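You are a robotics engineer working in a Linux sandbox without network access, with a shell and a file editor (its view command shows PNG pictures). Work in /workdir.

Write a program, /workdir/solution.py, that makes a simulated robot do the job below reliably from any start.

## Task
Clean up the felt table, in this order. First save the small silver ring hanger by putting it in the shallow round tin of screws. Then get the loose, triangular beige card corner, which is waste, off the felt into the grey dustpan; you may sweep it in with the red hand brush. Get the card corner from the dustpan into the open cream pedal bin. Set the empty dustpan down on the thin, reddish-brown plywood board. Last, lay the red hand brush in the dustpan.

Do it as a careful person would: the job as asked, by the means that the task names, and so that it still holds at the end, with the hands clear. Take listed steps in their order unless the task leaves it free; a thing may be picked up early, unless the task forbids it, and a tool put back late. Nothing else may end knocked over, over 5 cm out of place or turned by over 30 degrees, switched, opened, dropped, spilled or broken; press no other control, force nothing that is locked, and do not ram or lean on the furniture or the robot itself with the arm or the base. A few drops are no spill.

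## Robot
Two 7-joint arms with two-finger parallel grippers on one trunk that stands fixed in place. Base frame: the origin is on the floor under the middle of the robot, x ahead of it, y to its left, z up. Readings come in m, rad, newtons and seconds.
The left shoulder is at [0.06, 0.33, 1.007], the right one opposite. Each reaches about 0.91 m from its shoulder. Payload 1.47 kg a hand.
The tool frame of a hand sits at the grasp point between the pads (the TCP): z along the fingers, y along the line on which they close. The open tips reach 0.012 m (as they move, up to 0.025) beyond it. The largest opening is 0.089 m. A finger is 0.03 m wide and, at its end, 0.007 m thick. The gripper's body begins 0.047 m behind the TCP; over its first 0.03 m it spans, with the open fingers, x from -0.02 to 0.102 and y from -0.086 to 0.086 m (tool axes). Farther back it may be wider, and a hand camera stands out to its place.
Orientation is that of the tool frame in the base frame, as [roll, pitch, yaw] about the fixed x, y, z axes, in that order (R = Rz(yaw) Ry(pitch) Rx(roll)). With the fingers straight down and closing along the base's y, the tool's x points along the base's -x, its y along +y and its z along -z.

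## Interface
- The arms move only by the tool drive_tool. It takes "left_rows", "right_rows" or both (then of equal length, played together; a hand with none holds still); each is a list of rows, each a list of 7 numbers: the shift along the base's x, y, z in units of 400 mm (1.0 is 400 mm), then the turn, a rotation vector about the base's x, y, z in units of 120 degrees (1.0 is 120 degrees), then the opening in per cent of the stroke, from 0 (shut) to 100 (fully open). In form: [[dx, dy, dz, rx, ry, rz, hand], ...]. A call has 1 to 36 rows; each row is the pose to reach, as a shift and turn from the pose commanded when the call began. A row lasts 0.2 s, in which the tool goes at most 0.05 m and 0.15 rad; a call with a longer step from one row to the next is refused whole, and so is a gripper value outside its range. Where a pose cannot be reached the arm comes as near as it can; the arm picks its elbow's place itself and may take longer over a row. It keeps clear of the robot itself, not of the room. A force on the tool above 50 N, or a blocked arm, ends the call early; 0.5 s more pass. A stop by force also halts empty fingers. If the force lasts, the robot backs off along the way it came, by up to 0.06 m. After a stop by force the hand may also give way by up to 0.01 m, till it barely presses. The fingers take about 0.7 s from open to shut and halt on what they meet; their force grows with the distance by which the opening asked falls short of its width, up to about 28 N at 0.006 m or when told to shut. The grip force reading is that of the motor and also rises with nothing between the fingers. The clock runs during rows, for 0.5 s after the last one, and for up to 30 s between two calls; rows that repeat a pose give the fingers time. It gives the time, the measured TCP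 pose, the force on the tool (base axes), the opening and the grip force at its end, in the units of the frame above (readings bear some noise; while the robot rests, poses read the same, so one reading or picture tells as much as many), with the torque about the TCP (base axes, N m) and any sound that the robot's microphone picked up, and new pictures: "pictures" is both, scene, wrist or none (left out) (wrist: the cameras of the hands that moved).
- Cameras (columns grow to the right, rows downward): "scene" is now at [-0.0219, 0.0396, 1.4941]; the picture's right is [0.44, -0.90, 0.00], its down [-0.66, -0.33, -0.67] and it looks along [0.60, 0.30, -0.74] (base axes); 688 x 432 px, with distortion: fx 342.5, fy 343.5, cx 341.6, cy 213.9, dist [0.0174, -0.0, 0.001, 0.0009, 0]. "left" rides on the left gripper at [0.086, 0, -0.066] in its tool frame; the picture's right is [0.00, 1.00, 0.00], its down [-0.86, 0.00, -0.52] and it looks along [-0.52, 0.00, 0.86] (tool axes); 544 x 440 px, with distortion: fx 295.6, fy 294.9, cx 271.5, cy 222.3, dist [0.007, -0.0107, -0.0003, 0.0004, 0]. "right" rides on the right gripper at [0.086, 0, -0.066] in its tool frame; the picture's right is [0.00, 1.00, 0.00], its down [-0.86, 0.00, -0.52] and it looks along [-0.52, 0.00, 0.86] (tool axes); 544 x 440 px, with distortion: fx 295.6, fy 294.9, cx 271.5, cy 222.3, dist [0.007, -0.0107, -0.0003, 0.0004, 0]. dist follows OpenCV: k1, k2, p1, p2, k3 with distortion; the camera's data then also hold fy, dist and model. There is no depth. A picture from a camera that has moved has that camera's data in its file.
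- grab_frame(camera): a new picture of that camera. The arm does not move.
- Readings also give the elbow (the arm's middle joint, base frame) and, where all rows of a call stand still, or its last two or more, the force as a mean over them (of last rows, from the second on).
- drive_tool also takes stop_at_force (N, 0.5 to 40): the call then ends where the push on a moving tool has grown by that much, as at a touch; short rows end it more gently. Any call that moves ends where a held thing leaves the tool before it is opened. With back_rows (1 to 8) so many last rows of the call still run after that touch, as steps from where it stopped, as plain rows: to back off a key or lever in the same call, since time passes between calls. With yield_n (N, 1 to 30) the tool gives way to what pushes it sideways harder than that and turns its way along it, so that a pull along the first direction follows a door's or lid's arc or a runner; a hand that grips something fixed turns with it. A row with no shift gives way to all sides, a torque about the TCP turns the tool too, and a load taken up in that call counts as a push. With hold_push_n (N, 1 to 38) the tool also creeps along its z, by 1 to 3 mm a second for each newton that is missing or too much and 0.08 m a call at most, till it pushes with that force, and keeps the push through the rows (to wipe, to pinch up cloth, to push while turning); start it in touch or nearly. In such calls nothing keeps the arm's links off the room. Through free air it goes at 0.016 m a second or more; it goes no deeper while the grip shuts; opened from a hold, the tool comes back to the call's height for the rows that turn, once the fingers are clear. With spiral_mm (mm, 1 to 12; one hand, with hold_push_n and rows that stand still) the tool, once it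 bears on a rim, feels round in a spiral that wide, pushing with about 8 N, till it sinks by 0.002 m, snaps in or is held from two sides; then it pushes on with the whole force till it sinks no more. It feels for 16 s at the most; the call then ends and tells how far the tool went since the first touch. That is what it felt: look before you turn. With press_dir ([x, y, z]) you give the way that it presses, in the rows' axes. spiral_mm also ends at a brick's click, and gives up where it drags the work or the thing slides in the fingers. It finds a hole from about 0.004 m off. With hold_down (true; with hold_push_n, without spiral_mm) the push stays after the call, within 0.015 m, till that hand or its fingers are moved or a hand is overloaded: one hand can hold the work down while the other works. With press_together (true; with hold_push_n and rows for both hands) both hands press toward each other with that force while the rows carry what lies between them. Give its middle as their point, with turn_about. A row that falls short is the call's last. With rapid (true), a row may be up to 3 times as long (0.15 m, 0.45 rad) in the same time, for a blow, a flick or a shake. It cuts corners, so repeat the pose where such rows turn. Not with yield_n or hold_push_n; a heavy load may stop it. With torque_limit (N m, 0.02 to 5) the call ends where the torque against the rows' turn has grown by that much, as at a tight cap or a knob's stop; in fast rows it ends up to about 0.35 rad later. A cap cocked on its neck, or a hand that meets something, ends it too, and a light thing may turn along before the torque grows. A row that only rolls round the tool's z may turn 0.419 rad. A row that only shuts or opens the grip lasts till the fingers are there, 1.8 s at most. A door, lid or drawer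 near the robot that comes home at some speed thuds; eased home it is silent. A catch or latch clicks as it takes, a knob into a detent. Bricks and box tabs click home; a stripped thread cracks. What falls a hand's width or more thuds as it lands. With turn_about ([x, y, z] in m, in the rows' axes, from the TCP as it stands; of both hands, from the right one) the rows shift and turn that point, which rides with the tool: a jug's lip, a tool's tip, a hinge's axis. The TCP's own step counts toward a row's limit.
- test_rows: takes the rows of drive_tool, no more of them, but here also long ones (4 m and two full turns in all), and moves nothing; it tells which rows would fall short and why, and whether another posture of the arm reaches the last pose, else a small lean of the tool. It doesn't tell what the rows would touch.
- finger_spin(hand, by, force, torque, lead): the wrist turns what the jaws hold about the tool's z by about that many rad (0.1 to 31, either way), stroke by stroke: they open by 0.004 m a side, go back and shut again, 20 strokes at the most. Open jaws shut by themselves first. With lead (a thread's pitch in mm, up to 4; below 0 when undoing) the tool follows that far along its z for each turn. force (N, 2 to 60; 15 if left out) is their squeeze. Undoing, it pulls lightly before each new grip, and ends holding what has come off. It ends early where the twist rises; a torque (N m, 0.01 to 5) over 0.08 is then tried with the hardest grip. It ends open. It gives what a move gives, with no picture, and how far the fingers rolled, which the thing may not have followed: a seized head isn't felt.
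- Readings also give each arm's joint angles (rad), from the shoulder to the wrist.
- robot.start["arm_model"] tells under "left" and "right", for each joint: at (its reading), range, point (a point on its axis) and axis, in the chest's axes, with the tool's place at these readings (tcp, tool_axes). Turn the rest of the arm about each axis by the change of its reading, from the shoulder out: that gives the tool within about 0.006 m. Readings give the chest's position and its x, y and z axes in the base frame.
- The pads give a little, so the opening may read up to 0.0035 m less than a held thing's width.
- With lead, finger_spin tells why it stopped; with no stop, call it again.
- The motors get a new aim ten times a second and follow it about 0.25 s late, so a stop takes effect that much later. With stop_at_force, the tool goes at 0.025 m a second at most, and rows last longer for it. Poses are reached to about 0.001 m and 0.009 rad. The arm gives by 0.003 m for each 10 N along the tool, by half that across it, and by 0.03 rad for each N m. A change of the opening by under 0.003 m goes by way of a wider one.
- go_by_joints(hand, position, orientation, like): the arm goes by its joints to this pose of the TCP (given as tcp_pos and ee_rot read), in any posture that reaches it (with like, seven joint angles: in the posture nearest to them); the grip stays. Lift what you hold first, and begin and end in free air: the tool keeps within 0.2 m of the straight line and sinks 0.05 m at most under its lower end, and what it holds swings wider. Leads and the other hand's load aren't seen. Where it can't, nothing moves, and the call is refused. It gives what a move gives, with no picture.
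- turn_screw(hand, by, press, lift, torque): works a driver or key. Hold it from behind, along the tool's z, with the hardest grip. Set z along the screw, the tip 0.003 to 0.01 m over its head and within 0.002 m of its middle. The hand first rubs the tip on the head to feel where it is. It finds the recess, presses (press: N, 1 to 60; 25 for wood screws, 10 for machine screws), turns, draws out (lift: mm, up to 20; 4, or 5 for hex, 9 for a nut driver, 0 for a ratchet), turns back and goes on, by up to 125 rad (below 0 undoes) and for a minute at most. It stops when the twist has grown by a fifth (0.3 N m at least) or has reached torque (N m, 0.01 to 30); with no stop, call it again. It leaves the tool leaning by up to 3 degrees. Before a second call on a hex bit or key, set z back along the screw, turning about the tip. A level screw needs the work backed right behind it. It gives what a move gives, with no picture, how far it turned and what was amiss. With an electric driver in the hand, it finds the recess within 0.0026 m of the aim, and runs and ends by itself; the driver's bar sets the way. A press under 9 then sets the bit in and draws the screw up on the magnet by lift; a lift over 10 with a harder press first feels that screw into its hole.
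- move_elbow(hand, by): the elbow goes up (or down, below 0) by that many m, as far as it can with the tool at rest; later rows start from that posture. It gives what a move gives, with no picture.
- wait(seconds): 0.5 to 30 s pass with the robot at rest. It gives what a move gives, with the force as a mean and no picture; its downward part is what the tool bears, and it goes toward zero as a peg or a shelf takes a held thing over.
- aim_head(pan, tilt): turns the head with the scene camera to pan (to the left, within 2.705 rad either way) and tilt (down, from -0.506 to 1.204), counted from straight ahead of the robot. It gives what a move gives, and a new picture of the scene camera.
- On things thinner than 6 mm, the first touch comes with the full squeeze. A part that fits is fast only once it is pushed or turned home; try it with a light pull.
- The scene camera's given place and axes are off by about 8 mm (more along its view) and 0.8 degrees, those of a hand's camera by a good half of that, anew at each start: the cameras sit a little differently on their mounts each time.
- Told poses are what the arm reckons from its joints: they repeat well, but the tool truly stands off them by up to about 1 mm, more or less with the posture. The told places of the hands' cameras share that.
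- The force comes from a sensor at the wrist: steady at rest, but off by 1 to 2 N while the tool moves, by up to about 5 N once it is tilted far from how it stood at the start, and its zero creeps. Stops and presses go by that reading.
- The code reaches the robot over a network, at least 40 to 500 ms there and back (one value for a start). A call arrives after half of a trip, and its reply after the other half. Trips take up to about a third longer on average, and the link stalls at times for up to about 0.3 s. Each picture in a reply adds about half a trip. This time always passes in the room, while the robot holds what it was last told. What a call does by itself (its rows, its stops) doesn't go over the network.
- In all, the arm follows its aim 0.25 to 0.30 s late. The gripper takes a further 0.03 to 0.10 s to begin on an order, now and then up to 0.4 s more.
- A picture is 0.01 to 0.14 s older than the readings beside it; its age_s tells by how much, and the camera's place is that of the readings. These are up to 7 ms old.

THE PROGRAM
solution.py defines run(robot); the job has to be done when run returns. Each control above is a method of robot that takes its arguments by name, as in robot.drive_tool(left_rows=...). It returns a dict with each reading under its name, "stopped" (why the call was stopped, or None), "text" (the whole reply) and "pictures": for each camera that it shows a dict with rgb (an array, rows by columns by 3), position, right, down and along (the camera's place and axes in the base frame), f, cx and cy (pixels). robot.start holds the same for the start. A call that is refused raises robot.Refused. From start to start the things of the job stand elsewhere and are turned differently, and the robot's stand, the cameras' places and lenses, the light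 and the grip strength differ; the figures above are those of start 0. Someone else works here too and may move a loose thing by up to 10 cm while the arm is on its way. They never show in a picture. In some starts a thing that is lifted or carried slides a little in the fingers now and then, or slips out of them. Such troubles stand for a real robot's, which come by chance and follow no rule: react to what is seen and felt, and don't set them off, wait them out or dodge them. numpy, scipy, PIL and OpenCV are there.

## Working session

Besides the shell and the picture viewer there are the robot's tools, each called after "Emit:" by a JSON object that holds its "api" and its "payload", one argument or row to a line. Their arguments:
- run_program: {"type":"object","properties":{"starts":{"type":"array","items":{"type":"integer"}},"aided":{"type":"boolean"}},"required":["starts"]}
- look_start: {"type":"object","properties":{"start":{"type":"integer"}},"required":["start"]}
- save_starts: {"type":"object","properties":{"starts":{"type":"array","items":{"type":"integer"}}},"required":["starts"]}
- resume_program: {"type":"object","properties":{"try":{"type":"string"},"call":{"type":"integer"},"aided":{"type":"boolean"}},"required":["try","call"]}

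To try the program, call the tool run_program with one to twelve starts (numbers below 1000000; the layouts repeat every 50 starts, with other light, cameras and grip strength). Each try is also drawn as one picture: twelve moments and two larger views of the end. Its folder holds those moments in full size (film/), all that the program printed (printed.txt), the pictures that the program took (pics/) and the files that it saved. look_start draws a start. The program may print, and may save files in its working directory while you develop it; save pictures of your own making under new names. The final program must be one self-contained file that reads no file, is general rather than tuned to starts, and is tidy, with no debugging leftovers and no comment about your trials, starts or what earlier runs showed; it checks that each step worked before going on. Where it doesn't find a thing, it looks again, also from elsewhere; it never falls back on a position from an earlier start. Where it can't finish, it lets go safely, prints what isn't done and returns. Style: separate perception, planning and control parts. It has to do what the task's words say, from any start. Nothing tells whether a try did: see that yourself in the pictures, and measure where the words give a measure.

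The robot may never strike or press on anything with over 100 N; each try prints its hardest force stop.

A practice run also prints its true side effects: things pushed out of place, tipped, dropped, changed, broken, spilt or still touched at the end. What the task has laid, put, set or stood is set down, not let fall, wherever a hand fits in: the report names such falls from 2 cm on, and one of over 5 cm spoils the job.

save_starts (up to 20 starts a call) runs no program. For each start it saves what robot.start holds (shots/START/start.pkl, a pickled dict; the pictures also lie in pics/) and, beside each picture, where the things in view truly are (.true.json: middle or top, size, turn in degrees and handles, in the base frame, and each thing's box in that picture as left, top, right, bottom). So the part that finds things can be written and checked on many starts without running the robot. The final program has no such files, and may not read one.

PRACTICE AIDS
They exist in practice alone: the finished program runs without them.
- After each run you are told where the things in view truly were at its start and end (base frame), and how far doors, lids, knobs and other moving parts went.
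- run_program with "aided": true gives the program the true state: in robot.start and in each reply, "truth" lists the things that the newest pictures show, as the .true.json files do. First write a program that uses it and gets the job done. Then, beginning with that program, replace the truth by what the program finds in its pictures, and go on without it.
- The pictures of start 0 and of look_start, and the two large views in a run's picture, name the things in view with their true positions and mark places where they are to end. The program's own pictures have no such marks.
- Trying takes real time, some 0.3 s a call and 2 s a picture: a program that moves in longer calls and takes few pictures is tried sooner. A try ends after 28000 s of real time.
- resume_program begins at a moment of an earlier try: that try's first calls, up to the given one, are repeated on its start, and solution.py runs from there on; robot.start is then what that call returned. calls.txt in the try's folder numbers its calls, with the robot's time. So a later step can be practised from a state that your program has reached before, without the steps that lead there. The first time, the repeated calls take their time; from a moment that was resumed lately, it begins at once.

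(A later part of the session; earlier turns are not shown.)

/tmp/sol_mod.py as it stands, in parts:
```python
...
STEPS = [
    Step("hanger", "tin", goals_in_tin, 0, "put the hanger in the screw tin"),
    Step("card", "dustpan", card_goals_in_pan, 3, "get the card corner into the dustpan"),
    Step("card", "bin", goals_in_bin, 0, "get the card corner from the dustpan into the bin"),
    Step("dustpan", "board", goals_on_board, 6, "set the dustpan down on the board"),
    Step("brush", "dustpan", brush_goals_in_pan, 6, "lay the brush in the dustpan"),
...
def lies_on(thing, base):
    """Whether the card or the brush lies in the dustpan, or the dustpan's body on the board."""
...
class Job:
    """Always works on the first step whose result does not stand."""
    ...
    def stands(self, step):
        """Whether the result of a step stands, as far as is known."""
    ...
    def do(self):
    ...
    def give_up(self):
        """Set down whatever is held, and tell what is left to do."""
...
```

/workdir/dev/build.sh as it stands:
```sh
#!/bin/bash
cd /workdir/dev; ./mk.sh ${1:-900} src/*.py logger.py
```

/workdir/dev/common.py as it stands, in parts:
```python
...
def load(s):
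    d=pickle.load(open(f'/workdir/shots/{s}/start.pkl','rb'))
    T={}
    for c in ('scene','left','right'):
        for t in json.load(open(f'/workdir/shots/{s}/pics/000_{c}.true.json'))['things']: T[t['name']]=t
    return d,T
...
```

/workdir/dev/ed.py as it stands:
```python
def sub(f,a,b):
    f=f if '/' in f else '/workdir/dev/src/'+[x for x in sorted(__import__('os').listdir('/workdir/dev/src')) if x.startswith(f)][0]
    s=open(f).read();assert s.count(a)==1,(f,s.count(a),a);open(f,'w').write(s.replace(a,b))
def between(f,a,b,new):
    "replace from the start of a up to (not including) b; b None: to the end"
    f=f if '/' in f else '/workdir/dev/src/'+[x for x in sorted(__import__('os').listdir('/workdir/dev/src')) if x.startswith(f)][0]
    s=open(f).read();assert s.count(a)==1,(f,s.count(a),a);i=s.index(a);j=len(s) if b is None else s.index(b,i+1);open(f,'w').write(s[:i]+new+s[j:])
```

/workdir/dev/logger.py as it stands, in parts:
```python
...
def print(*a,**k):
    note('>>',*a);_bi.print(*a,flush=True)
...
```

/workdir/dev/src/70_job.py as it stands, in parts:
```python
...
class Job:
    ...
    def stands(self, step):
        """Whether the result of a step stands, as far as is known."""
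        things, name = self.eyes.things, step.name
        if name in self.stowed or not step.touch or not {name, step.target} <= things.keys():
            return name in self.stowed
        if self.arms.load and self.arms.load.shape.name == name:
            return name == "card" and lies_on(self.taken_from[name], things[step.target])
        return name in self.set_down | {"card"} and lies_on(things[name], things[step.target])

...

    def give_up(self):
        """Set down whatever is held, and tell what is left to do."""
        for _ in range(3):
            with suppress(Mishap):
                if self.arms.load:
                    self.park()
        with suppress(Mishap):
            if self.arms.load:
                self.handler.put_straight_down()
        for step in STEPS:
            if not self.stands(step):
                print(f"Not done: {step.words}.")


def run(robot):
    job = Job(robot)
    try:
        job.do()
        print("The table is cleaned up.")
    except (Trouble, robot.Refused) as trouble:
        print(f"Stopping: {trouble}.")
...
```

```bash
cd /workdir; cat dev/src/30_view.py dev/src/35_fit.py; cat dev/ed.py dev/mk.sh
```

```text
# ======================================================================================
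# Perception: cameras
# ======================================================================================

class Grid:
    """A raster laid over a level plane; rows run along x and columns along y."""

    def __init__(self, low, high, cell):
        self.low, self.cell = np.array(low[:2], float), cell
        self.shape = tuple(np.ceil((np.array(high[:2]) - self.low) / cell).astype(int))

    def points(self, z):
        x, y = (self.low[k] + self.cell * np.arange(self.shape[k]) for k in (0, 1))
        return np.stack(np.broadcast_arrays(x[:, None], y[None, :], z), -1)

    def point(self, row, col, z):
        return np.stack(np.broadcast_arrays(self.low[0] + self.cell * np.asarray(row),
                                            self.low[1] + self.cell * np.asarray(col), z), -1)

    def index(self, points):
        """Rows and columns of points, held within the raster."""
        at = np.round((np.asarray(points)[..., :2] - self.low) / self.cell).astype(int)
        return np.clip(at[..., 0], 0, self.shape[0] - 1), np.clip(at[..., 1], 0, self.shape[1] - 1)


def blur(image, sigma):
    return cv2.GaussianBlur(np.asarray(image, np.float32), (0, 0), sigma)


def grow(mask, by):
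    """Dilate a mask by so many pixels, or erode it if that is below zero."""
    disc = cv2.getStructuringElement(cv2.MORPH_ELLIPSE, (2 * abs(by) + 1,) * 2)
    return (cv2.dilate if by > 0 else cv2.erode)(mask.astype(np.uint8), disc) > 0


ANY = (-9, -8, 8, 9)
# For each colour, the bounds (none, full, full, none) on brightness, red, yellow and red less yellow.
COLOURS = {
    "felt": ((-9, -8, .25, .5), (-.16, -.1, .06, .12), (-.3, -.2, .07, .14), ANY),
    "dark": ((-9, -8, .3, .6), (-.2, -.12, .1, .18), (-.3, -.2, .15, .25), ANY),
    "grey": ((-.05, .25, 8, 9), (-.13, -.07, .04, .09), (-.2, -.12, .03, .08), ANY),
    "steel": ((.05, .35, 8, 9), (-.17, -.12, .04, .09), (-.12, -.06, .11, .17), ANY),
    "cream": ((.45, .8, 8, 9), (-.12, -.07, .06, .1), (-.01, .03, .15, .21), ANY),
    "wood": ((-.4, -.1, 8, 9), (.05, .13, .48, .6), (-.1, -.03, .42, .5), (-.03, .02, .22, .32)),
    "sheen": ((1.0, 1.3, 8, 9), (-.04, 0, .2, .3), (-.2, -.12, .05, .12), (-.03, 0, .22, .32)),
    "card": ((-.5, -.1, 1.3, 1.5), (.05, .1, .2, .26), (.1, .16, .36, .45), (-.26, -.19, -.05, -.01)),
    "red": (ANY, (.35, .6, 8, 9), ANY, (.25, .42, 8, 9)),
    "bristle": ((-.5, .1, 8, 9), (-.03, .01, .15, .3), (.07, .13, .36, .45), (-9, -8, -.09, -.04)),
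    "gold": (ANY, (.03, .1, .5, .6), (.4, .5, 8, 9), (-9, -8, -.15, -.08)),
}


def edge_field(image, faint):
    """The direction of the edges in an image as two rasters; edges fainter than a level count less."""
    gx, gy = (cv2.Sobel(blur(image, 0.8), cv2.CV_32F, k, 1 - k) / 8 for k in (0, 1))
    strength = gx * gx + gy * gy + faint ** 2
    return (gx * gx - gy * gy) / strength, 2 * gx * gy / strength


def paint(image, outline, value):
    if outline is not None:
        cv2.fillConvexPoly(image, cv2.convexHull(np.round(outline * 8).astype(np.int32)), value, shift=3)


class View:
    """One picture without its lens distortion, the camera's place, and what the robot leaves in sight."""

    NEAR = 0.03

    def __init__(self, camera, picture, cameras, robot_balls, things=(), carried=()):
        self.camera, self.cameras = camera, cameras
        axes = np.stack([picture[k] for k in ("right", "down", "along")], 1)
        self.told = Pose(np.array(picture["position"]), Rotation.from_matrix(axes).as_matrix())
        self.focal = np.array([picture["f"], picture.get("fy", picture["f"])])
        self.centre = np.array([picture["cx"], picture["cy"]])
        self.size = picture["rgb"].shape[:2]
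        lens = np.vstack([np.column_stack([np.diag(self.focal), self.centre]), UP])
        dist = np.array(picture.get("dist", np.zeros(5)), float)
        self.rgb, framed = (cv2.undistort(np.ascontiguousarray(image), lens, dist)
                            for image in (picture["rgb"], np.ones(self.size, np.float32)))
        self.free = grow(framed > 0.99, -1) & ~self.cover(*robot_balls) & ~self.shadow(carried, 0, 0.008)
        self.close = self.told.p[2] < TABLE + 0.33 or any(
            shape is BIN and norm((pose.p - self.told.p)[:2]) < 0.28 for shape, pose in things)
        self.colour = self.against_felt(self.free & ~self.shadow(things, 0))
        self.likenesses = {}

    @property
    def pose(self):
        return self.told @ self.cameras.offset[self.camera]

    def pixels(self, local):
        """Pixels of points given in the camera's frame; those behind it lie far outside."""
        return np.clip(local[..., :2] / np.maximum(local[..., 2:], 1e-4), -50, 50) * self.focal + self.centre

    def project(self, points):
        return self.pixels(self.pose.local(points))

    def outline(self, local):
        """The pixels that span a convex body given in the camera's frame; None if it lies behind."""
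        ahead = local[:, 2] > self.NEAR
        if ahead.all():
            return self.pixels(local)
        if not ahead.any():
            return None
        front, back = local[ahead][:, None], local[~ahead][None]
        cuts = front + (back - front) * (front[..., 2:] - self.NEAR) / (front[..., 2:] - back[..., 2:])
        return self.pixels(np.vstack([local[ahead], cuts.reshape(-1, 3)]))

    def on_plane(self, pixels, z):
        flat = (np.asarray(pixels, float) - self.centre) / self.focal
        return meet_plane(self.pose, np.column_stack([flat, np.ones(len(flat))]), z)

    def cover(self, centres, radii):
        """The mask of the pixels that balls cover."""
        mask = np.zeros(self.size, np.uint8)
        for centre, radius in zip(self.pose.local(centres), radii):
            if norm(centre) > 1.2 * radius:
                side = unit(np.cross(centre, [0.01, 1.0, 0.0]))
                axes = np.stack([side, np.cross(unit(centre), side), unit(centre)])
                wide = radius / np.sqrt(1 - (radius / norm(centre)) ** 2)
                paint(mask, self.outline(centre + ring(wide, 0, 12) @ axes), 1)
        return mask > 0

    def shadow(self, things, above, margin=0.005):
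        """The mask of the pixels taken up by those parts of some things that reach above a height."""
        mask = np.zeros(self.size, np.uint8)
        for shape, pose in things:
            for part in shape.parts:
                points = pose.place(part.points)
                if points[:, 2].max() > above:
                    swollen = part.points + margin * np.sign(part.points - part.points.mean(0))
                    paint(mask, self.outline(self.pose.local(pose.place(swollen))), 1)
        return mask > 0

    def sample(self, image, points):
        """The values of an image at a raster of points, and zero where these are out of sight."""
        uv = self.project(points).astype(np.float32)
        return cv2.remap(np.asarray(image, np.float32), uv[..., 0], uv[..., 1], cv2.INTER_LINEAR)

    def against_felt(self, bare):
        """Logarithms of brightness, red over green and green over blue, all taken from the felt's."""
        r, g, b = np.moveaxis(np.log(blur(self.rgb, 0.6) + 5), 2, 0)
        colour = np.stack([(r + 2 * g + b) / 4, blur(r - g, 0.7), blur(g - b, 0.7)])
        rows, cols = (a.ravel() for a in np.mgrid[0:self.size[0]:6, 0:self.size[1]:6])
        spots = self.on_plane(np.stack([cols, rows], 1), TABLE)
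        near = bare[rows, cols] & (spots[:, 0] > 0.15) & (norm(spots[:, :2]) < 1.2)
        values = colour[:, rows, cols].T
        usual, leeway = self.cameras.felt.get(self.camera, np.array([np.log(52), 0.03, 0.03])), 0.07
        if self.camera not in self.cameras.felt:
            leeway = 0.22
        values = values[near & (abs(values[:, 1:] - usual[1:]).max(1) < leeway) & (abs(values[:, 0] - usual[0]) < 0.8)]
        if len(values) >= 80:
            darkest = values[values[:, 0] <= np.percentile(values[:, 0], 40)]
            off = abs(values - np.median(darkest, 0)) / (0.5, 0.06, 0.06)
            usual = np.median(values[off.max(1) <= max(1, off.max(1).min())], 0)
            self.cameras.felt.setdefault(self.camera, usual)
        return colour - usual.astype(np.float32)[:, None, None]

    def likeness(self, colour):
        """How much each pixel looks like a named colour, from 0 to 1."""
        if colour not in self.likenesses:
            self.likenesses[colour] = (self.standing_out() if colour == "mirror" else
                                       np.maximum(self.within("wood"), self.within("sheen")) if colour == "wood" else
                                       self.within(colour))
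        return self.likenesses[colour]

    def within(self, colour):
        light, red, yellow = self.colour
        ramps = [np.minimum((value - a) / (b - a), (d - value) / (d - c))
                 for value, (a, b, c, d) in zip((light, red, yellow, red - yellow), COLOURS[colour])]
        glare = 0.8 * (colour in ("cream", "steel", "grey", "sheen")) * (self.rgb.min(2) > 235)
        return np.clip(np.minimum.reduce(ramps), glare, 1).astype(np.float32)

    def standing_out(self):
        """How much each pixel differs from what lies round it; a shadow on the felt does not count."""
        size = 2 * int(0.03 * self.focal[0] / max(self.pose.p[2] - TABLE, 0.12)) + 1
        light, red = self.colour[:2]
        usual_light, usual_red = (
            (cv2.medianBlur(np.clip(128 + gain * value, 0, 255).astype(np.uint8), size) - np.float32(127.5)) / gain
            for value, gain in ((light, 50), (red, 100)))
        contrast = np.maximum(light - usual_light, (usual_light - light) * (usual_light > 0.4))
        contrast = np.maximum(contrast, 1.5 * (usual_red - red))
        return np.clip((contrast - 0.1) / 0.25, 0, 1) * np.clip((0.2 - red) / 0.08, 0, 1)

    @cached_property
    def edges(self):
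        return edge_field(self.colour[0], 0.015)

    @cached_property
    def felt(self):
        """The mask of what looks like felt, with its speckles."""
        return cv2.medianBlur(self.likeness("felt"), 5) > 0.2


def meet_plane(camera, rays, z):
    world = rays @ camera.R.T
    return camera.p + world * ((z - camera.p[2]) / np.minimum(world[:, 2], -1e-3))[:, None]


class Cameras:
    """Finds how each camera truly sits, by making all pictures agree on the felt's speckles."""

    CAMERAS = ("scene", "left", "right")
    SPREAD = np.array([[.006, .006, .010, .010, .010, .010]] + [[.003, .003, .005, .005, .005, .005]] * 2)
    GRID = Grid((0.0, -1.2), (1.3, 1.2), 0.002)
    PATCH, SEARCH = 22, 26

    def __init__(self):
        self.errors = np.zeros((3, 6))
        self.offset = self.offsets(self.errors)
        self.felt, self.maps, self.ties, self.tied = {}, [], [], []

    def offsets(self, errors):
        return {camera: Pose(e[:3], Rotation.from_rotvec(e[3:]).as_matrix())
                for camera, e in zip(self.CAMERAS, errors)}

    def speckles(self, view):
        """The fine pattern of the felt, seen from above, and where it is in plain sight."""
        points = self.GRID.points(TABLE)
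        light = view.sample(view.colour[0], points)
        pattern = np.clip(blur(light, 0.9) - blur(light, 3.5), -0.12, 0.12)
        near = norm(points - view.pose.p) < 1.35
        plain = (view.sample(grow(view.free & ~grow(grow(~view.felt, -3), 4), -2), points) > 0.99) & near
        return pattern * plain, plain

    def add(self, view):
        """Tie a picture to the earlier ones and solve for the mounts again, unless its kind is well tied."""
        kind = (view.camera, view.pose.p[2] < TABLE + 0.3)
        if self.tied.count(kind) >= (4 if view.camera == "scene" else 2):
            return
        pattern, plain = self.speckles(view)
        entry, ties = (view, view.pose, pattern, plain), len(self.ties)
        shared = [np.count_nonzero(plain & other[3]) for other in self.maps]
        for k in np.argsort(shared)[::-1][:4]:
            self.tie(entry, self.maps[k])
        if len(self.ties) > ties or len(self.maps) < 5:
            self.maps.append(entry)
            self.tied.append(kind)
        if len(self.ties) > ties:
            solved = least_squares(self.misfit, (self.errors / self.SPREAD).ravel(), max_nfev=15)
            self.errors = solved.x.reshape(3, 6) * self.SPREAD
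            self.offset = self.offsets(self.errors)

    def tie(self, first, second):
        half, reach = self.PATCH, self.PATCH + self.SEARCH
        share = cv2.blur((first[3] & second[3]).astype(np.float32), (2 * half + 1,) * 2)
        rows, cols = np.nonzero(share[reach:-reach:half, reach:-reach:half] > 0.8)
        pairs = []
        for k in np.unique(np.linspace(0, len(rows) - 1, min(len(rows), 70)).astype(int)):
            row, col = reach + rows[k] * half, reach + cols[k] * half
            patch = first[2][row - half:row + half + 1, col - half:col + half + 1]
            field = second[2][row - reach:row + reach + 1, col - reach:col + reach + 1]
            score = cv2.matchTemplate(field, patch, cv2.TM_CCORR_NORMED)
            r, c = np.unravel_index(score.argmax(), score.shape)
            if 0 < r < len(score) - 1 and 0 < c < len(score) - 1 and score[r, c] > 5 * score.std():
                dr, dc = (0.5 * (a - b) / (a + b - 2 * score[r, c]) for a, b in (
                    (score[r - 1, c], score[r + 1, c]), (score[r, c - 1], score[r, c + 1])))
                pairs.append((row, col, row + r + dr - self.SEARCH, col + c + dc - self.SEARCH))
        if len(pairs) >= 4:
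            pairs = np.array(pairs)
            self.ties.append([(view, pose.local(self.GRID.point(*pairs[:, k:k + 2].T, TABLE)))
                              for k, (view, pose, _, _) in ((0, first), (2, second))])

    def misfit(self, scaled):
        offset = self.offsets(scaled.reshape(3, 6) * self.SPREAD)
        parts = [scaled]
        for tie in self.ties:
            a, b = (meet_plane(view.told @ offset[view.camera], rays, TABLE) for view, rays in tie)
            gap = (a - b)[:, :2].ravel() / 0.003
            parts.append(gap / (1 + gap ** 2) ** 0.3 * min(1.0, np.sqrt(15 / len(a))))
        return np.concatenate(parts)



# ======================================================================================
# Perception: finding things by their outlines and colours
# ======================================================================================

# fill: the share of the outline that has the right colours; clear: the share of its surroundings
# that shows what should lie beneath; seen: the share of the thing that the best picture shows.
Sighting = namedtuple("Sighting", "thing score fill clear seen")

TABLE_GRID = ((0.1, -1.2), (1.2, 1.2))


def covers(thing, low, high, point):
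    local = thing.pose.local(point)[:2]
    return bool((local > low).all() and (local < high).all())


def level_at(point, things):
    """The height of what a thing at this point rests on."""
    if "dustpan" in things and covers(things["dustpan"], *PAN_BODY, point):
< truncated lines 295-361 >
...points))
            if outline is not None:
                paint(labels, (outline - self.low) * self.scale, 1 + self.colours.index(colour))
        return labels

    def score(self, pose):
        """The evidence for a pose, in pixels of the picture."""
        labels = self.labels(pose)
        return sum(evidence[labels == k + 1].sum() for k, evidence in enumerate(self.evidence)) / self.scale ** 2

    def tally(self, pose):
        """The pixels in sight within the outline and how many fit, and the same for a rim round it."""
        labels, in_sight = self.labels(pose), self.cut(self.backdrop.open) > 0.5
        fitting = 0.0
        for k, colour in enumerate(self.colours):
            fits = self.cut(self.view.likeness(colour)) if colour == "dark" else (self.evidence[k] + 1) / 2
            fitting += fits[(labels == k + 1) & in_sight].sum()
        rim = self.rim * self.view.focal[0] / self.depth * self.scale
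        away = cv2.distanceTransform((labels == 0).astype(np.uint8), cv2.DIST_L2, 3)
        around = (away > 0.3 * rim) & (away < 1.3 * rim) & in_sight
        clear = self.cut(self.backdrop.match)[around].sum()
        return np.array([np.count_nonzero(labels * in_sight), fitting, around.sum(), clear]) / self.scale ** 2


class EdgeWindow:
    """A close picture of a large thing, judged by its edges; the thing may seem a little larger or smaller."""

    OFFSETS = np.linspace(-0.012, 0.012, 25)
    SIZES = np.array([0.97, 0.985, 1.0, 1.015])
    BREADTH = 20

    def __init__(self, backdrop, thing):
        self.backdrop, self.view, self.camera = backdrop, backdrop.view, backdrop.view.pose
        edges, middle = thing.shape.edges, thing.shape.edges.mean((0, 1))
        self.edges = middle + (edges - middle) * self.SIZES[:, None, None, None]
        self.lengthwise = abs(edges[:, 1] - edges[:, 0]).argmax(1) == 0
        self.field = np.dstack([*self.view.edges, np.ones(self.view.size)]).astype(np.float32)
        self.field *= grow(backdrop.open, -2)[..., None]

    def responses(self, pose):
        """For each size and edge, the pixels in sight and how many lie on a like edge at each sideways offset."""
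        ends = (self.camera.inverse() @ pose).place(self.edges.reshape(-1, 2, 3))
        first, last = self.view.pixels(ends[:, 0]), self.view.pixels(ends[:, 1])
        length = norm(last - first) * (ends[..., 2].min(1) > 0.06)
        nx, ny = unit((last - first)[:, ::-1] * (1, -1) + 1e-6).T
        sideways = np.stack([nx, ny], 1) * self.view.focal[0] / np.maximum(ends[..., 2].mean(1), 0.06)[:, None]
        spots = np.linspace(first, last, 14)[1:-1, :, None] + sideways[:, None] * self.OFFSETS[:, None]
        spots = spots.reshape(12, -1, 2).astype(np.float32)
        found = cv2.remap(self.field, spots, None, cv2.INTER_LINEAR).mean(0).reshape(len(ends), -1, 3)
        alike = found[..., 0] * (ny * ny - nx * nx)[:, None] + found[..., 1] * (2 * nx * ny)[:, None]
        return ((length * found[:, len(self.OFFSETS) // 2, 2]).reshape(len(self.SIZES), -1),
                (length[:, None] * np.maximum(alike, 0)).reshape(len(self.SIZES), -1, len(self.OFFSETS)))

    def scores(self, alike):
        return self.BREADTH * (alike * (1 - abs(self.OFFSETS) / 0.012)).max(-1).sum(-1)

    def score(self, pose):
        return self.scores(self.responses(pose)[1]).max()

    def tally(self, pose):
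        """As for a window; of the edges along and across the thing, those that fit worse count."""
        in_sight, alike = self.responses(pose)
        size = self.scores(alike).argmax()
        in_sight, met = in_sight[size], alike[size][:, abs(self.OFFSETS) < 0.0025].max(1)
        fill = min((met[kind].sum() + 10) / (in_sight[kind].sum() + 15) for kind in (self.lengthwise, ~self.lengthwise))
        return self.BREADTH * in_sight.sum() * np.array([1, fill, 1, 1])


def by_edges(shape, view):
    return view.close and shape is BIN or view.camera != "scene" and shape is PAN


def share_in_sight(backdrop, thing):
    shape = thing.shape
    points = shape.edges.mean(1) if by_edges(shape, backdrop.view) else 0.8 * shape.skin + 0.2 * shape.middle
    return float(backdrop.view.sample(backdrop.open, thing.pose.place(points)[None]).mean())


def fit(thing, backdrops, others, anchor=None):
    """Move and turn a thing till its outline fits the pictures best; None if they do not show it.

    Where the pictures leave it open, the thing keeps to the anchor, its last known pose.
    """
    shape, level = thing.shape, thing.pose.p[2]
    if max(share_in_sight(backdrop, thing) for backdrop in backdrops) < 0.1:
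        return None
    windows = [(EdgeWindow if by_edges(shape, backdrop.view) else Window)(backdrop, thing) for backdrop in backdrops]
    arm = 0.6 * norm(shape.corners[:, :2]).max()
    area = sum(window.tally(thing.pose)[0] for window in windows)

    def score(state):
        pose = Pose.flat(state[0], state[1], state[2] / arm, level)
        off = [*(pose.p - anchor.p)[:2], arm * wrap(pose.yaw - anchor.yaw)] if anchor else 0
        return sum(window.score(pose) for window in windows) - area * np.minimum(np.abs(off), 0.03).sum()

    state, axes = np.array([*thing.pose.p[:2], thing.pose.yaw * arm]), rot_z(thing.pose.yaw).T
    if shape is TIN or shape is BIN and all(window.view.close for window in windows):
        axes = axes[:2]
    elif shape is BIN and thing.pose is not anchor:
        state = climb(score, state, 0.012, axes[:2])
        state = max((state + (0, 0, yaw * arm) for yaw in wrap(turns(18))), key=score)
    state = climb(score, state, min(0.012, 0.25 * shape.radius), axes)
    found = resting(shape, state[0], state[1], state[2] / arm, others)
    inside, fitting, around, clear = sum(window.tally(found.pose) for window in windows)
    seen = max(share_in_sight(window.backdrop, found) for window in windows)
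    return Sighting(found, score(state), fitting / max(inside, 20), clear / max(around, 20), seen)


def climb(score, state, step, axes):
    """A local maximum, found by trial steps that shrink."""
    best = score(state)
    for _ in range(60):
        before = state
        for axis in axes:
            for trial in (state + step * axis, state - step * axis):
                value = score(trial)
                if value > best:
                    best, state = value, trial
                    break
        if state is before:
            step /= 2
            if step < 0.0003:
                break
        elif score(2 * state - before) > best:
            state = 2 * state - before
            best = score(state)
    return state


def plan_scores(shape, backdrops, grid, yaws):
    """For each turn and place of a low thing, how well the pictures, laid flat, match its plan."""
    half = int(norm(shape.corners[:, :2]).max() / grid.cell) + 10
    layers = {}
    for part, low, high in zip(shape.parts, shape.lows[:, 2], shape.highs[:, 2]):
        if part.colour != "dark":
            layers.setdefault((part.colour, round((0.8 * low + 0.2 * high) / 0.02) * 0.02), []).append(part)
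    maps = {(colour, z): flat_map(backdrops, [b.evidence(colour) for b in backdrops], grid.points(TABLE + z))
            for colour, z in layers}
    clutter = flat_map(backdrops, [(1 - b.match) * b.open for b in backdrops], grid.points(TABLE))
    clutter_weight = 0.7 if shape.radius > 0.1 else 2.0
    scores = np.zeros((len(yaws), *grid.shape), np.float32)
    for score, yaw in zip(scores, yaws):
        whole = np.zeros((2 * half + 1,) * 2, bool)
        for key, parts in layers.items():
            plan = np.zeros(whole.shape, np.uint8)
            for part in parts:
                paint(plan, (part.points @ rot_z(yaw).T)[:, 1::-1] / grid.cell + half, 1)
            score += correlate(maps[key], plan)
            whole |= plan > 0
        rim = grow(whole, 8 if shape.radius < 0.1 else 5) & ~grow(whole, 3)
        score -= correlate(clutter, rim * clutter_weight * whole.sum() / rim.sum())
    return scores


def bin_scores(backdrops, grid):
    """For each place of the bin, how much of its wall the pictures show there."""
    score = np.zeros(grid.shape)
    for backdrop in backdrops:
        cream = backdrop.evidence("cream")
        for outward, height in product(ring(1, 0, 12), (0.06, 0.14, 0.22, 0.3)):
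            points = grid.points(TABLE + height) + 0.12 * outward
            ray = backdrop.view.pose.p - points
            score += backdrop.view.sample(cream, points) * np.maximum(ray @ outward, 0) / norm(ray) ** 3
    return score[None]


def rough_places(shape, backdrops, others, bounds, count):
    """The places within reach where the pictures best match a thing's colours."""
    backdrops = [backdrop for backdrop in backdrops if not (backdrop.view.close and len(shape.edges))]
    if not backdrops:
        return
    grid = Grid(*bounds, np.clip(shape.radius / 14, 0.002, 0.012))
    yaws = turns(1 if shape is TIN else 12 if shape.radius < 0.03 else 24)
    scores = bin_scores(backdrops, grid) if shape is BIN else plan_scores(shape, backdrops, grid, yaws)
    reach = np.minimum(*(norm(grid.points(TABLE) - shoulder) for shoulder in SHOULDER.values()))
    best = scores.max(0) * (reach < (1.1 if shape.name in ("brush", "board") else 0.93))
    for _ in range(count):
        row, col = np.unravel_index(best.argmax(), best.shape)
        if best[row, col] <= 0:
            return
        yield resting(shape, *grid.point(row, col, TABLE)[:2], yaws[scores[:, row, col].argmax()], others)
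        cv2.circle(best, (int(col), int(row)), int(np.clip(shape.radius, 0.03, 0.08) / grid.cell), 0, -1)


def correlate(image, kernel):
    return cv2.filter2D(image, -1, kernel.astype(np.float32), borderType=cv2.BORDER_CONSTANT)


def flat_map(backdrops, images, points):
    """The mean of some pictures' values at a raster of points; the nearer pictures count more."""
    total, weight = 0.0, 0.05
    for backdrop, image in zip(backdrops, images):
        near = 1 / np.maximum(norm(points - backdrop.view.pose.p), 0.3) ** 2
        total = total + near * backdrop.view.sample(image, points)
        weight = weight + near * backdrop.view.sample(backdrop.open, points)
    return (total / weight).astype(np.float32)


def hanger_in_tin(view, tin):
    """How well the hanger's outline matches the edges within the tin in a close picture, up to 1."""
    cell, half = 0.0007, 30
    points = Grid(tin.pose.p - TIN_RADIUS, tin.pose.p + TIN_RADIUS, cell).points(tin.pose.p[2] + 0.005)
    off_middle = norm((points - tin.pose.p)[..., :2])
    inside = (off_middle < TIN_RADIUS - 0.006) * (view.sample(grow(view.free, -2), points) > 0.99)
    edges = [field * inside for field in edge_field(view.sample(view.colour[0], points), 0.012)]
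    best = 0.0
    for yaw, pitch in product(turns(36), (0, 0.4, 0.8)):
        plan = np.zeros((2 * half + 1,) * 2, np.uint8)
        for part in HANGER.parts:
            paint(plan, (part.points @ (rot_z(yaw) @ rot_y(pitch)).T)[:, 1::-1] / cell + half, 1)
        wanted = edge_field(plan, 0.2)
        score = sum(correlate(field, kernel) for field, kernel in zip(edges, wanted)) / np.hypot(*wanted).sum()
        best = max(best, score[off_middle < TIN_RADIUS - 0.012].max())
    return best


def card_in_bin(view, bin_):
    """The area of the largest beige patch on the bin's floor, in a picture taken from above."""
    cell = 0.002
    points = Grid(bin_.pose.p - BIN_RADIUS, bin_.pose.p + BIN_RADIUS, cell).points(TABLE + 0.04)
    at_mouth = points + (view.pose.p - points) * (BIN_HEIGHT - 0.04) / (view.pose.p[2] - TABLE - 0.04)
    inside = np.maximum(*(norm((p - bin_.pose.p)[..., :2]) for p in (points, at_mouth))) < BIN_RADIUS - 0.012
    inside &= view.sample(view.free, points) > 0.99
    if not inside.any():
        return 0.0
    light, red, yellow = (blur(view.sample(channel, points), 1.5) for channel in view.colour)
    beige = inside & (red + yellow > np.median((red + yellow)[inside]) + 0.12) & (light > np.median(light[inside]) + 0.1)
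    areas = cv2.connectedComponentsWithStats(grow(grow(beige, -2), 2).astype(np.uint8))[2][1:, cv2.CC_STAT_AREA]
    return areas.max(initial=0) * cell ** 2


def table_front(views, things):
    """The table's front edge: the level direction from it across the table, and its offset that way."""
    grid = Grid((-0.1, -1.0), (0.8, 1.0), 0.005)
    points, rise = grid.points(TABLE), 0.0
    for view in views:
        in_sight = grow(view.sample(view.free & ~view.shadow(things.values(), 0), points) > 0.99, -3)
        felt = blur(view.sample(view.felt, points), 1.0)
        rise = rise + np.stack([cv2.Sobel(felt, cv2.CV_32F, k, 1 - k) * in_sight for k in (0, 1)], -1)
    edge = norm(rise) > 0.5
    points, rise = points[edge][:, :2], rise[edge]
    best = (-np.inf, None, None)
    for across in map(heading, np.radians(np.arange(-70, 70.1, 0.5))):
        votes, offsets = np.histogram(points @ across[:2], np.arange(-0.1, 0.55, 0.005), weights=rise @ across[:2])
        votes = np.convolve(votes, (1, 2, 1), "same")
        best = max(best, (votes.max(), across, offsets[votes.argmax()]), key=lambda entry: entry[0])
    return best[1:]


def find_frame(views, things, front):
    """The face of the big gold frame that leans at the table's end; None if its foot is not seen."""
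    (across, edge), bin_ = front, things["bin"].pose.p
    points = Grid(*TABLE_GRID, 0.005).points(TABLE)
    gold = np.zeros(points.shape[:2], bool)
    for view in views:
        seen = view.sample(view.likeness("gold") * (view.free & ~view.shadow(things.values(), 0)), points) > 0.4
        gold |= grow(grow(seen, -1), 1)
    points = points[gold & (points @ across > edge + 0.03) & (points @ across < edge + 0.85)]
    gaps = []
    for side in (1, -1):
        beyond = np.sort((points - bin_) @ np.cross(UP, across) * side)
        gaps += [(gap, side) for gap in beyond[beyond > 0.1][20:21] if gap < 0.55]
    if not gaps:
        return None
    gap, side = min(gaps)
    outward = side * np.cross(UP, across)
    normal = outward * np.cos(FRAME_LEAN) - UP * np.sin(FRAME_LEAN)
    return Wall(normal, (bin_ + (gap - 0.015) * outward) @ normal)
def sub(f,a,b):
    f=f if '/' in f else '/workdir/dev/src/'+[x for x in sorted(__import__('os').listdir('/workdir/dev/src')) if x.startswith(f)][0]
    s=open(f).read();assert s.count(a)==1,(f,s.count(a),a);open(f,'w').write(s.replace(a,b))
def between(f,a,b,new):
    "replace from the start of a up to (not including) b; b None: to the end"
    f=f if '/' in f else '/workdir/dev/src/'+[x for x in sorted(__import__('os').listdir('/workdir/dev/src')) if x.startswith(f)][0]
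    s=open(f).read();assert s.count(a)==1,(f,s.count(a),a);i=s.index(a);j=len(s) if b is None else s.index(b,i+1);open(f,'w').write(s[:i]+new+s[j:])
#!/bin/bash
# usage: mk.sh seconds file...
s=$1; shift
( cat "$@"; echo; echo "WATCHDOG_S = $s"; cat /workdir/dev/watchdog.py ) > /workdir/solution.py
python3 -m py_compile /workdir/solution.py
```

View /workdir/start0/pics/000_scene.png

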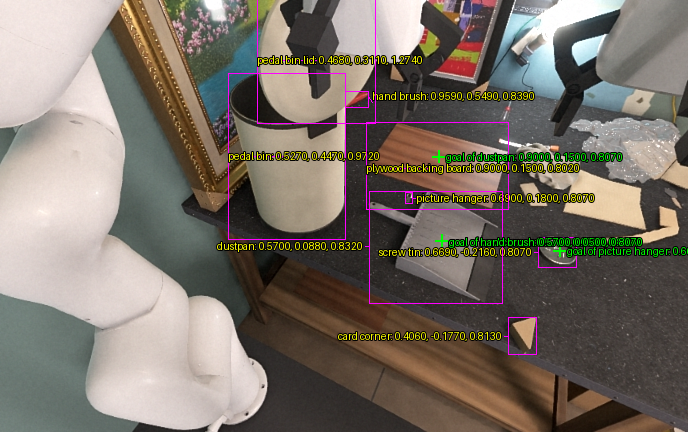

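```bash
cd /workdir; cat shots/0/pics/*scene*.true.json 2>/dev/null | head -120; ls shots/0 shots/0/pics; cat dev/tgrasp.py dev/tplan.py dev/common.py dev/logger.py
```

```text
{"time_s": 0.0, "things": [{"name": "picture hanger", "centre": [0.69, 0.18, 0.807], "size": [0.033, 0.017, 0.016], "yaw": 0.0, "tilt": 2, "foot_top_z": [0.798, 0.815], "box": [405, 192, 412, 203]}, {"name": "screw tin", "centre": [0.669, -0.216, 0.807], "size": [0.084, 0.081, 0.014], "yaw": 58.0, "tilt": 0, "foot_top_z": [0.8, 0.814], "box": [538, 237, 576, 267]}, {"name": "card corner", "centre": [0.406, -0.177, 0.813], "size": [0.054, 0.054, 0.027], "yaw": -137.0, "tilt": 0, "foot_top_z": [0.8, 0.827], "box": [508, 317, 536, 354]}, {"name": "dustpan", "centre": [0.57, 0.088, 0.832], "size": [0.343, 0.245, 0.064], "yaw": -90.0, "tilt": 0, "foot_top_z": [0.8, 0.864], "handles": [[0.57, 0.206, 0.849]], "box": [369, 191, 502, 303]}, {"name": "pedal bin", "centre": [0.527, 0.447, 0.972], "size": [0.25, 0.25, 0.345], "yaw": 156.0, "tilt": 0, "foot_top_z": [0.8, 1.145], "box": [228, 73, 345, 239]}, {"name": "plywood backing board", "centre": [0.9, 0.15, 0.802], "size": [0.39, 0.29, 0.004], "yaw": -90.0, "tilt": 0, "foot_top_z": [0.8, 0.804], "box": [366, 122, 508, 209]}, {"name": "hand brush", "centre": [0.959, 0.549, 0.839], "size": [0.284, 0.036, 0.078], "yaw": 154.0, "tilt": 0, "foot_top_z": [0.8, 0.878], "handles": [[1.035, 0.512, 0.863]], "box": [345, 91, 368, 107]}, {"name": "pedal bin lid", "centre": [0.468, 0.311, 1.274], "handles": [[0.469, 0.314, 1.41]], "moves": "turns", "axis": [0.92, -0.4, 0.0], "pivot": [0.477, 0.332, 1.149], "now": 94.0, "shut_open": [0.0, 94.0], "box": [257, -5, 375, 123]}]}shots/0:
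pics
start.pkl

shots/0/pics:
000_left.json
000_left.png
000_left.true.json
000_right.json
000_right.png
000_right.true.json
000_scene.json
000_scene.png
000_scene.true.json
import sys,time; sys.path.insert(0,'/workdir/dev')
from common import *
S=module();np.set_printoptions(precision=2,suppress=True,linewidth=200)
for s in map(int,sys.argv[1:]):
    d,T=load(s);th=truth_things(S,T);W=truth_wall(S,th);J={h:np.array(d[h+'_joint angles']) for h in S.HANDS}
    pan=th["dustpan"].pose;front=(pan.R[:,1],pan.p@pan.R[:,1]-.205)
    print(s,{n:(t.pose.p[:2].round(2).tolist(),round(np.degrees(t.pose.yaw))) for n,t in th.items() if n in('brush','bin','board')},'wall y',W[0].offset.round(2))
    th['dustpan']=S.Thing(S.PAN,S.goals_on_board(th['board'],S.PAN)[0].pose);del th['card'],th['hanger']
    P=S.Planner(th,W,front,J);b=th['brush'];out=[]
    for g in S.grasps_of(b.shape):
        for h in S.HANDS:
            room=P.room(h,g.opening,g.load,True);w=P.access(room,b.pose@g.pose,True)
            if w:
                f=P.best_goal(room,S.brush_goals_in_pan(th['dustpan'],g.load.shape),w.entries,w.costs+g.cost)
                out.append((f[0] if f else 9+g.cost+w.costs.min(),'%s x%.2f tilt %.0f roll %.0f gc%.1f acc%.1f total %s'%(h[0],g.pose.p[0],np.degrees(np.arccos(-g.pose.R[2,2])),np.degrees(np.arcsin(g.pose.R[2,1])),g.cost,w.costs.min(),f and round(f[0],1))))
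    print('  ',len(out));[print('    ',o[1]) for o in sorted(out)[:7]]
import sys,time; sys.path.insert(0,'/workdir/dev')
from common import *
S=module();np.set_printoptions(precision=2,suppress=True,linewidth=200)
for s in map(int,sys.argv[1:]):
    d,T=load(s);th=truth_things(S,T);W=truth_wall(S,th);J={h:np.array(d[h+'_joint angles']) for h in S.HANDS}
    out="%2d "%s;pan=th["dustpan"].pose;front=(pan.R[:,1],pan.p@pan.R[:,1]-.205)
    for name,target,gf in (('hanger','tin',S.goals_in_tin),('card','dustpan',S.card_goals_in_pan),('card','bin',S.goals_in_bin),('dustpan','board',S.goals_on_board),('brush','dustpan',S.brush_goals_in_pan)):
        if name not in th: continue
        t=time.time();P=S.Planner(th,W,front,J);gg=S.partial(gf,th[target]);G=gg(th[name].shape);x=P.transfer(th[name],gg)
        if x is None: out+='| %s NONE %.1fs'%(name[:4],time.time()-t);pose=G[0].pose
        else:
            pose=x.goal.pose;out+='| %s %s c%.1f g%.1f l%2d'%(name[:4],x.hand[0],x.cost,x.goal.cost,round(np.degrees(np.arccos(-x.grasp.pose.R[2,2]))))
            if name=='brush': out+=' x%.2f s%d gc%.1f'%(x.grasp.pose.p[0],round(np.degrees(np.arcsin(x.grasp.pose.R[2,1]))),x.grasp.cost)
            out+=' %.0fs'%(time.time()-t)
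        if target in('tin','bin'): del th[name]
        else: th[name]=S.Thing(th[name].shape,pose)
    print(out,flush=True)
import pickle,json,glob,os
import numpy as np
def load(s):
    d=pickle.load(open(f'/workdir/shots/{s}/start.pkl','rb'))
    T={}
    for c in ('scene','left','right'):
        for t in json.load(open(f'/workdir/shots/{s}/pics/000_{c}.true.json'))['things']: T[t['name']]=t
    return d,T
def starts(): return sorted(int(os.path.basename(p)) for p in glob.glob('/workdir/shots/*'))
import cv2
def proj(p,X):
    X=np.asarray(X,float);d=X-p['position'];z=d@p['along'];x=d@p['right']/z;y=d@p['down']/z;k=p['dist'];r2=x*x+y*y;f=1+k[0]*r2+k[1]*r2*r2
    u=p['f']*(x*f+2*k[2]*x*y+k[3]*(r2+2*x*x))+p['cx'];v=p['fy']*(y*f+k[2]*(r2+2*y*y)+2*k[3]*x*y)+p['cy']
    bad=(z<0.02)|(r2>2.5)
    return np.stack([np.where(bad,-99,u),np.where(bad,-99,v)],-1)
def ray(p,uv):
    K=np.array([[p['f'],0,p['cx']],[0,p['fy'],p['cy']],[0,0,1]]);n=cv2.undistortPoints(np.array(uv,float).reshape(-1,1,2),K,np.array(p['dist'],float)).reshape(-1,2)
    return n[:,:1]*p['right']+n[:,1:]*p['down']+p['along']
def onz(p,uv,z):
    r=ray(p,uv);return p['position']+r*((z-p['position'][2])/r[:,2])[:,None]
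def tri(obs):
    A=np.zeros((3,3));b=np.zeros(3)
    for p,uv in obs:
        r=ray(p,[uv])[0];r/=np.linalg.norm(r);M=np.eye(3)-np.outer(r,r);A+=M;b+=M@p['position']
    X=np.linalg.solve(A,b);return X,[float(np.linalg.norm(proj(p,X)-uv).round(1)) for p,uv in obs]
def ortho(p,x0,x1,y0,y1,res,z=0.8,grid=0.1):
    xs=np.arange(x1,x0,-res);ys=np.arange(y1,y0,-res);X=np.stack(np.broadcast_arrays(xs[:,None],ys[None],z),-1);uv=proj(p,X).astype(np.float32)
    im=cv2.remap(p['rgb'],uv[...,0],uv[...,1],cv2.INTER_LINEAR)
    if grid:
        for x in np.arange(np.ceil(x0/grid)*grid,x1,grid):
            r=int(round((x1-x)/res));im[max(r,0):r+1,::3]=(0,255,255);cv2.putText(im,'%.2f'%x,(0,r),0,0.35,(255,255,0))
        for y in np.arange(np.ceil(y0/grid)*grid,y1,grid):
            c=int(round((y1-y)/res));im[::3,max(c,0):c+1]=(0,255,255);cv2.putText(im,'%.2f'%y,(c,10),0,0.35,(255,255,0))
    return im
def loadpic(f):
    p=json.load(open(f[:-4]+'.json'));p={k:(np.array(v) if isinstance(v,list) else v) for k,v in p.items()};p['rgb']=cv2.imread(f)[...,::-1].copy();return p
def src():
    return ''.join(open(f).read() for f in sorted(glob.glob('/workdir/dev/src/*.py')))
def module():
    import types,sys
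    open('/tmp/sol_mod.py','w').write(src());m=types.ModuleType('sol');exec(compile(src(),'/tmp/sol_mod.py','exec'),m.__dict__);return m
def balls_of(S,r):
    C=[];R=[]
    if 'left_joint angles' not in r:
        c,p=list(r['pictures'].items())[0]
        if c=='scene': return np.zeros((0,3)),np.zeros(0)
        tool=S.Pose(p['position'],np.stack([p['right'],p['down'],p['along']],1))@S.HAND_CAMERA.inverse();b=S.hand_balls(0.089)
        return tool.place(b[:,:3]),b[:,3]*1.1+0.003
    for h in S.HANDS:
        c,rr,_=S.arm_balls(h,np.array(r[h+'_joint angles']),S.hand_balls(r[h+'_gripper_width']));C.append(c);R.append(rr)
    return np.vstack(C),np.concatenate(R)*1.1
NAMES={'picture hanger':'hanger','screw tin':'tin','card corner':'card','dustpan':'dustpan','pedal bin':'bin','plywood backing board':'board','hand brush':'brush'}
def truth_things(S,T):
    out={}
    for k,n in NAMES.items():
        if k in T:
            t=T[k];yaw=np.radians(t['yaw']+(135 if n=='card' else 0))
            out[n]=S.Thing(S.STANCES[n][0],S.Pose.flat(*t['centre'][:2],yaw))
    return out
def truth_wall(S,things):
    pan=things['dustpan'].pose;n=-pan.R[:,0];n=n*np.cos(0.13)-S.UP*np.sin(0.13)
    foot=pan.place((-(0.85-0.288),0,0));return [S.Wall(n,foot@n)]

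import pickle as _pk, builtins as _bi, time as _time
NAMES={'picture hanger':'hanger','screw tin':'tin','card corner':'card','dustpan':'dustpan','pedal bin':'bin','plywood backing board':'board','hand brush':'brush'}
np.set_printoptions(precision=3,suppress=True,linewidth=220)
_call=Arms.call;LAST={};PICS=[];CTX={};_LOG=[]
def note(*a):
    if not _LOG: _LOG.append(open('log.txt','w'))
    _bi.print(*a,file=_LOG[0],flush=True)
def print(*a,**k):
    note('>>',*a);_bi.print(*a,flush=True)
def dump(control,a,r):
    r=r and {k:({c:{x:y for x,y in p.items() if x!='rgb'} for c,p in (v or {}).items()} if k=='pictures' else v) for k,v in r.items()}
    with open('replies.pkl','ab') as f: _pk.dump((control,a,r),f)
def keep(arms,r):
    for c,p in (r.get('pictures') or {}).items():
        H=arms;load=H.load
        PICS.append(dict(camera=c,position=np.array(p['position']),along=np.array(p['along']),n=CTX.get('n',0),stage=CTX.get('stage'),truth=r.get('truth'),
            readings={k:v for k,v in arms.readings.items() if k.startswith(('left_','right_'))},
            load=(H.hand,load.shape.name,load.pose.p,load.pose.R) if load else None))
        _pk.dump(PICS,open('pics.pkl','wb'))
def call(self,control,**a):
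    if not PICS: keep(self,self.robot.start);dump('start',{},self.robot.start)
    CTX['n']=CTX.get('n',0)+1
    try: r=_call(self,control,**a)
    except self.robot.Refused as e: note('REFUSED',control,e,a.get('like'));dump(control,a,None);raise
    keep(self,r);dump(control,a,r)
    h=a.get('hand') or ('left' if 'left_rows' in a else 'right' if 'right_rows' in a else None);o='%3d %6.1f %s '%(CTX['n'],r.get('time',0),control[:5])
    if h: o+='%s p%s w%.4f g%.0f F%s '%(h[0],self.pose(h).p,self.width(h),r[h+'_gripper_force'],np.array(r[h+'_wrist_force']))
    if 'camera' in a: o+=a['camera']
    if 'like' in a and abs(self.joints(h)-a['like']).max()>.15: o+='dq%s '%(self.joints(h)-a['like']).round(2)
    if r.get('stopped'): o+='STOP '+r['stopped'][:110]
    snd=[l for l in r.get('text','').split('\n') if 'heard' in l.lower() or 'thud' in l.lower()]
    if snd: o+=' SOUND %s'%snd
    for t in r.get('truth') or []:
        n=NAMES.get(t['name'])
        if n:
            v=(*t['centre'],t['yaw'],t['tilt'])
            if n in LAST and (norm(np.array(v[:3])-LAST[n][:3])>0.002 or abs(v[3]-LAST[n][3])>1.5 or abs(v[4]-LAST[n][4])>1.5):
                o+=' [%s %s'%(n,v)
                if h: o+=' rel%s'%self.pose(h).local(v[:3])
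                o+=']';LAST[n]=v
            LAST.setdefault(n,v)
    note(o);return r
Arms.call=call

def _wrap(cls,fn,pre=None,post=None):
    f=getattr(cls,fn)
    def g(s,*a,**k):
        if pre: pre(s,*a,**k)
        t=_time.time();r=f(s,*a,**k)
        if post: post(s,r,_time.time()-t,*a,**k)
        return r
    setattr(cls,fn,g)
def _stage(*a): CTX['stage']=a if len(a)>1 else a[0];note('=====',*a)
def _err(th):
    n=th.shape.name
    if n not in LAST: return '%s(%.3f %.3f %.0f)'%(n,*th.pose.p[:2],np.degrees(th.pose.yaw))
    v=LAST[n];sym={'board':180,'tin':1e-6}.get(n,360);k=STANCES[n].index(th.shape)
    return '%s%s %.0f/%.0f'%(n,'*'*k,1000*norm(th.pose.p[:2]-v[:2]),(np.degrees(th.pose.yaw)-v[3]-(135 if n=='card' else 0)+sym/2)%sym-sym/2)
def _plan(p): return p and '%s c%.1f g%.1f x%.2f lean %.0f roll %.0f'%(p.hand,p.cost,p.goal.cost,p.grasp.pose.p[0],np.degrees(np.arccos(-p.grasp.pose.R[2,2])),np.degrees(np.arcsin(p.grasp.pose.R[2,1])))
CTX['stage']='survey'
_wrap(Job,'survey',None,lambda s,r,t:note('survey',[_err(x) for x in s.eyes.things.values()],s.eyes.walls,s.eyes.front))
_wrap(Job,'search',lambda s,n:_stage('look',n,None))
_wrap(Job,'stand_back',lambda s:_stage('end',None,None))
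_wrap(Job,'stow',lambda s,n:note('stowed',n))
_wrap(Handler,'take',lambda s,p:_stage('take',p.shape.name,None))
_wrap(Handler,'put',lambda s,g,t,target=None:_stage('put',s.arms.load.shape.name,target))
_wrap(Planner,'transfer',None,lambda s,r,t,*a:note('  transfer',_plan(r),'%.1fs'%t))
_wrap(Planner,'relay',None,lambda s,r,t,*a:print('relay',a[0].shape.name,'direct %.1f'%a[3],_plan(r),'%.0fs'%t))
_wrap(Planner,'vantage',None,lambda s,r,t,*a:note('  vantage',a[0],a[1],r and r[0],'%.1fs'%t))
_wrap(Router,'path',None,lambda s,r,t:(r is None or len(r)>1) and note('  route',r and len(r),s.margin,s.end_clearance,'%.1fs'%t))
_wrap(Eyes,'find',None,lambda s,r,t,n,v:note('  find',_err(s.things[n]) if r else n+' NO'))
_wrap(Eyes,'review',lambda s,*a,**k:CTX.update(d=set(s.doubted)),lambda s,r,t,*a,**k:set(s.doubted)-CTX['d'] and note('  DOUBT',set(s.doubted)-CTX['d']))
_hit=hanger_in_tin;_cib=card_in_bin
def hanger_in_tin(v,t): r=_hit(v,t);note('  in tin %.2f'%r);return r
def card_in_bin(v,t): r=_cib(v,t);note('  in bin %.0f'%(r*1e6));return r
```

```bash
cd /workdir/dev; cp -r src /tmp/src_026; python3 - <<'E'
from ed import *
sub('70','''        if self.arms.load and self.arms.load.shape.name == name:
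            return name == "card" and lies_on(self.taken_from[name], things[step.target])
''','')
between('70','    def give_up(self):',None,'''    def give_up(self):
        """Set down whatever is held, and tell what is left to do."""
        for set_down in (self.park, self.park, self.handler.put_straight_down):
            with suppress(Exception):
                if self.arms.load:
                    set_down()
        for step in STEPS:
            if not self.stands(step):
                print(f"Not done: {step.words}.")


def run(robot):
    job = Job(robot)
    try:
        job.do()
        print("The table is cleaned up.")
    except Exception as trouble:  # Whatever it is, nothing may be left hanging in the fingers.
        print(f"Stopping: {trouble}.")
        job.give_up()
''')
E
./build.sh 1200; cat watchdog.py
```

```text
import threading as _th, os as _os, sys as _sys
_inner_run = run
def run(robot):
    def _die():
        print('WATCHDOG: too long'); _sys.stdout.flush(); _os._exit(3)
    _t = _th.Timer(WATCHDOG_S, _die); _t.daemon = True; _t.start()
    try:
        _inner_run(robot)
    finally:
        _t.cancel()
```

Emit:
{"api": "run_program", "payload": {
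  "starts": [50],
  "aided": true
}}

```text
start 50: the program ran to its end; ended at 244 s after 169 calls; force stops 0; side effects: none; picture: runs/027_start50/film.png
truly, at the start (base frame, m): picture hanger middle [0.689, 0.18, 0.807], turned 0.0 degrees; screw tin middle [0.669, -0.216, 0.807], turned 58.0 degrees; card corner middle [0.406, -0.177, 0.813], turned -137.0 degrees; dustpan middle [0.57, 0.088, 0.832], turned -90.0 degrees; pedal bin middle [0.527, 0.447, 0.972], turned 156.0 degrees; plywood backing board middle [0.9, 0.15, 0.802], turned -90.0 degrees; hand brush middle [0.959, 0.55, 0.839], turned 154.0 degrees; pedal bin lid middle [0.468, 0.312, 1.274], turned to 94.0 degrees (shut 0.0, open 94.0)
truly, at the end (base frame, m): screw tin middle [0.669, -0.216, 0.807], turned 58.0 degrees; dustpan middle [0.885, 0.173, 0.836], turned -90.0 degrees; pedal bin middle [0.527, 0.447, 0.972], turned 156.0 degrees; plywood backing board middle [0.9, 0.15, 0.802], turned -90.0 degrees; hand brush middle [0.959, 0.55, 0.839], turned 154.0 degrees; pedal bin lid middle [0.468, 0.312, 1.274], turned to 94.0 degrees (shut 0.0, open 94.0); pedal middle [0.587, 0.584, 0.839], turned to -0.0 degrees (shut 0.0, open 6.0)
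truly, parts that move: pedal bin lid turns from 0 (shut) to 94 (open) degrees: 94 at the start, 94 to 94 on the way, 94 at the end; stapler base turns from 170 (shut) to 0 (open) degrees: 0.2 at the start, 0.2 to 0.2 on the way, 0.2 at the end; stapler handle turns from 0 (shut) to 8 (open) degrees: -0 at the start, -0 to -0 on the way, -0 at the end; pedal turns from 0 (shut) to 6 (open) degrees: -0 at the start, -0 to -0 on the way, -0 at the end
Trying again: the way down is not free.
relay brush direct 12.0 None 0s
Trying again: no hand can take the brush to the dustpan.
relay brush direct 12.0 None 0s
Trying again: no hand can take the brush to the dustpan.
relay brush direct 12.0 None 0s
Trying again: no hand can take the brush to the dustpan.
relay brush direct 12.0 None 0s
Trying again: no hand can take the brush to the dustpan.
relay brush direct 12.0 None 0s
Trying again: no hand can take the brush to the dustpan.
relay brush direct 12.0 None 0s
Trying again: no hand can take the brush to the dustpan.
relay brush direct 12.0 None 0s
Trying again: no hand can take the brush to the dustpan.
relay brush direct 12.0 None 0s
Trying again: no hand can take the brush to the dustpan.
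relay brush direct 12.0 None 0s
Trying again: no hand can take the brush to the dustpan.
relay brush direct 12.0 None 0s
Trying again: no hand can take the brush to the dustpan.
relay brush direct 12.0 None 0s
Trying again: no hand can take the brush to the dustpan.
relay brush direct 12.0 None 0s
Trying again: no hand can take the brush to the dustpan.
relay brush direct 12.0 None 0s
Trying again: no hand can take the brush to the dustpan.
relay brush direct 12.0 None 0s
Trying again: no hand can take the brush to the dustpan.
relay brush direct 12.0 None 0s
Trying again: no hand can take the brush to the dustpan.
relay brush direct 12.0 None 0s
Trying again: no hand can take the brush to the dustpan.
Stopping: too much has gone wrong.
Not done: lay the brush in the dustpan.
```

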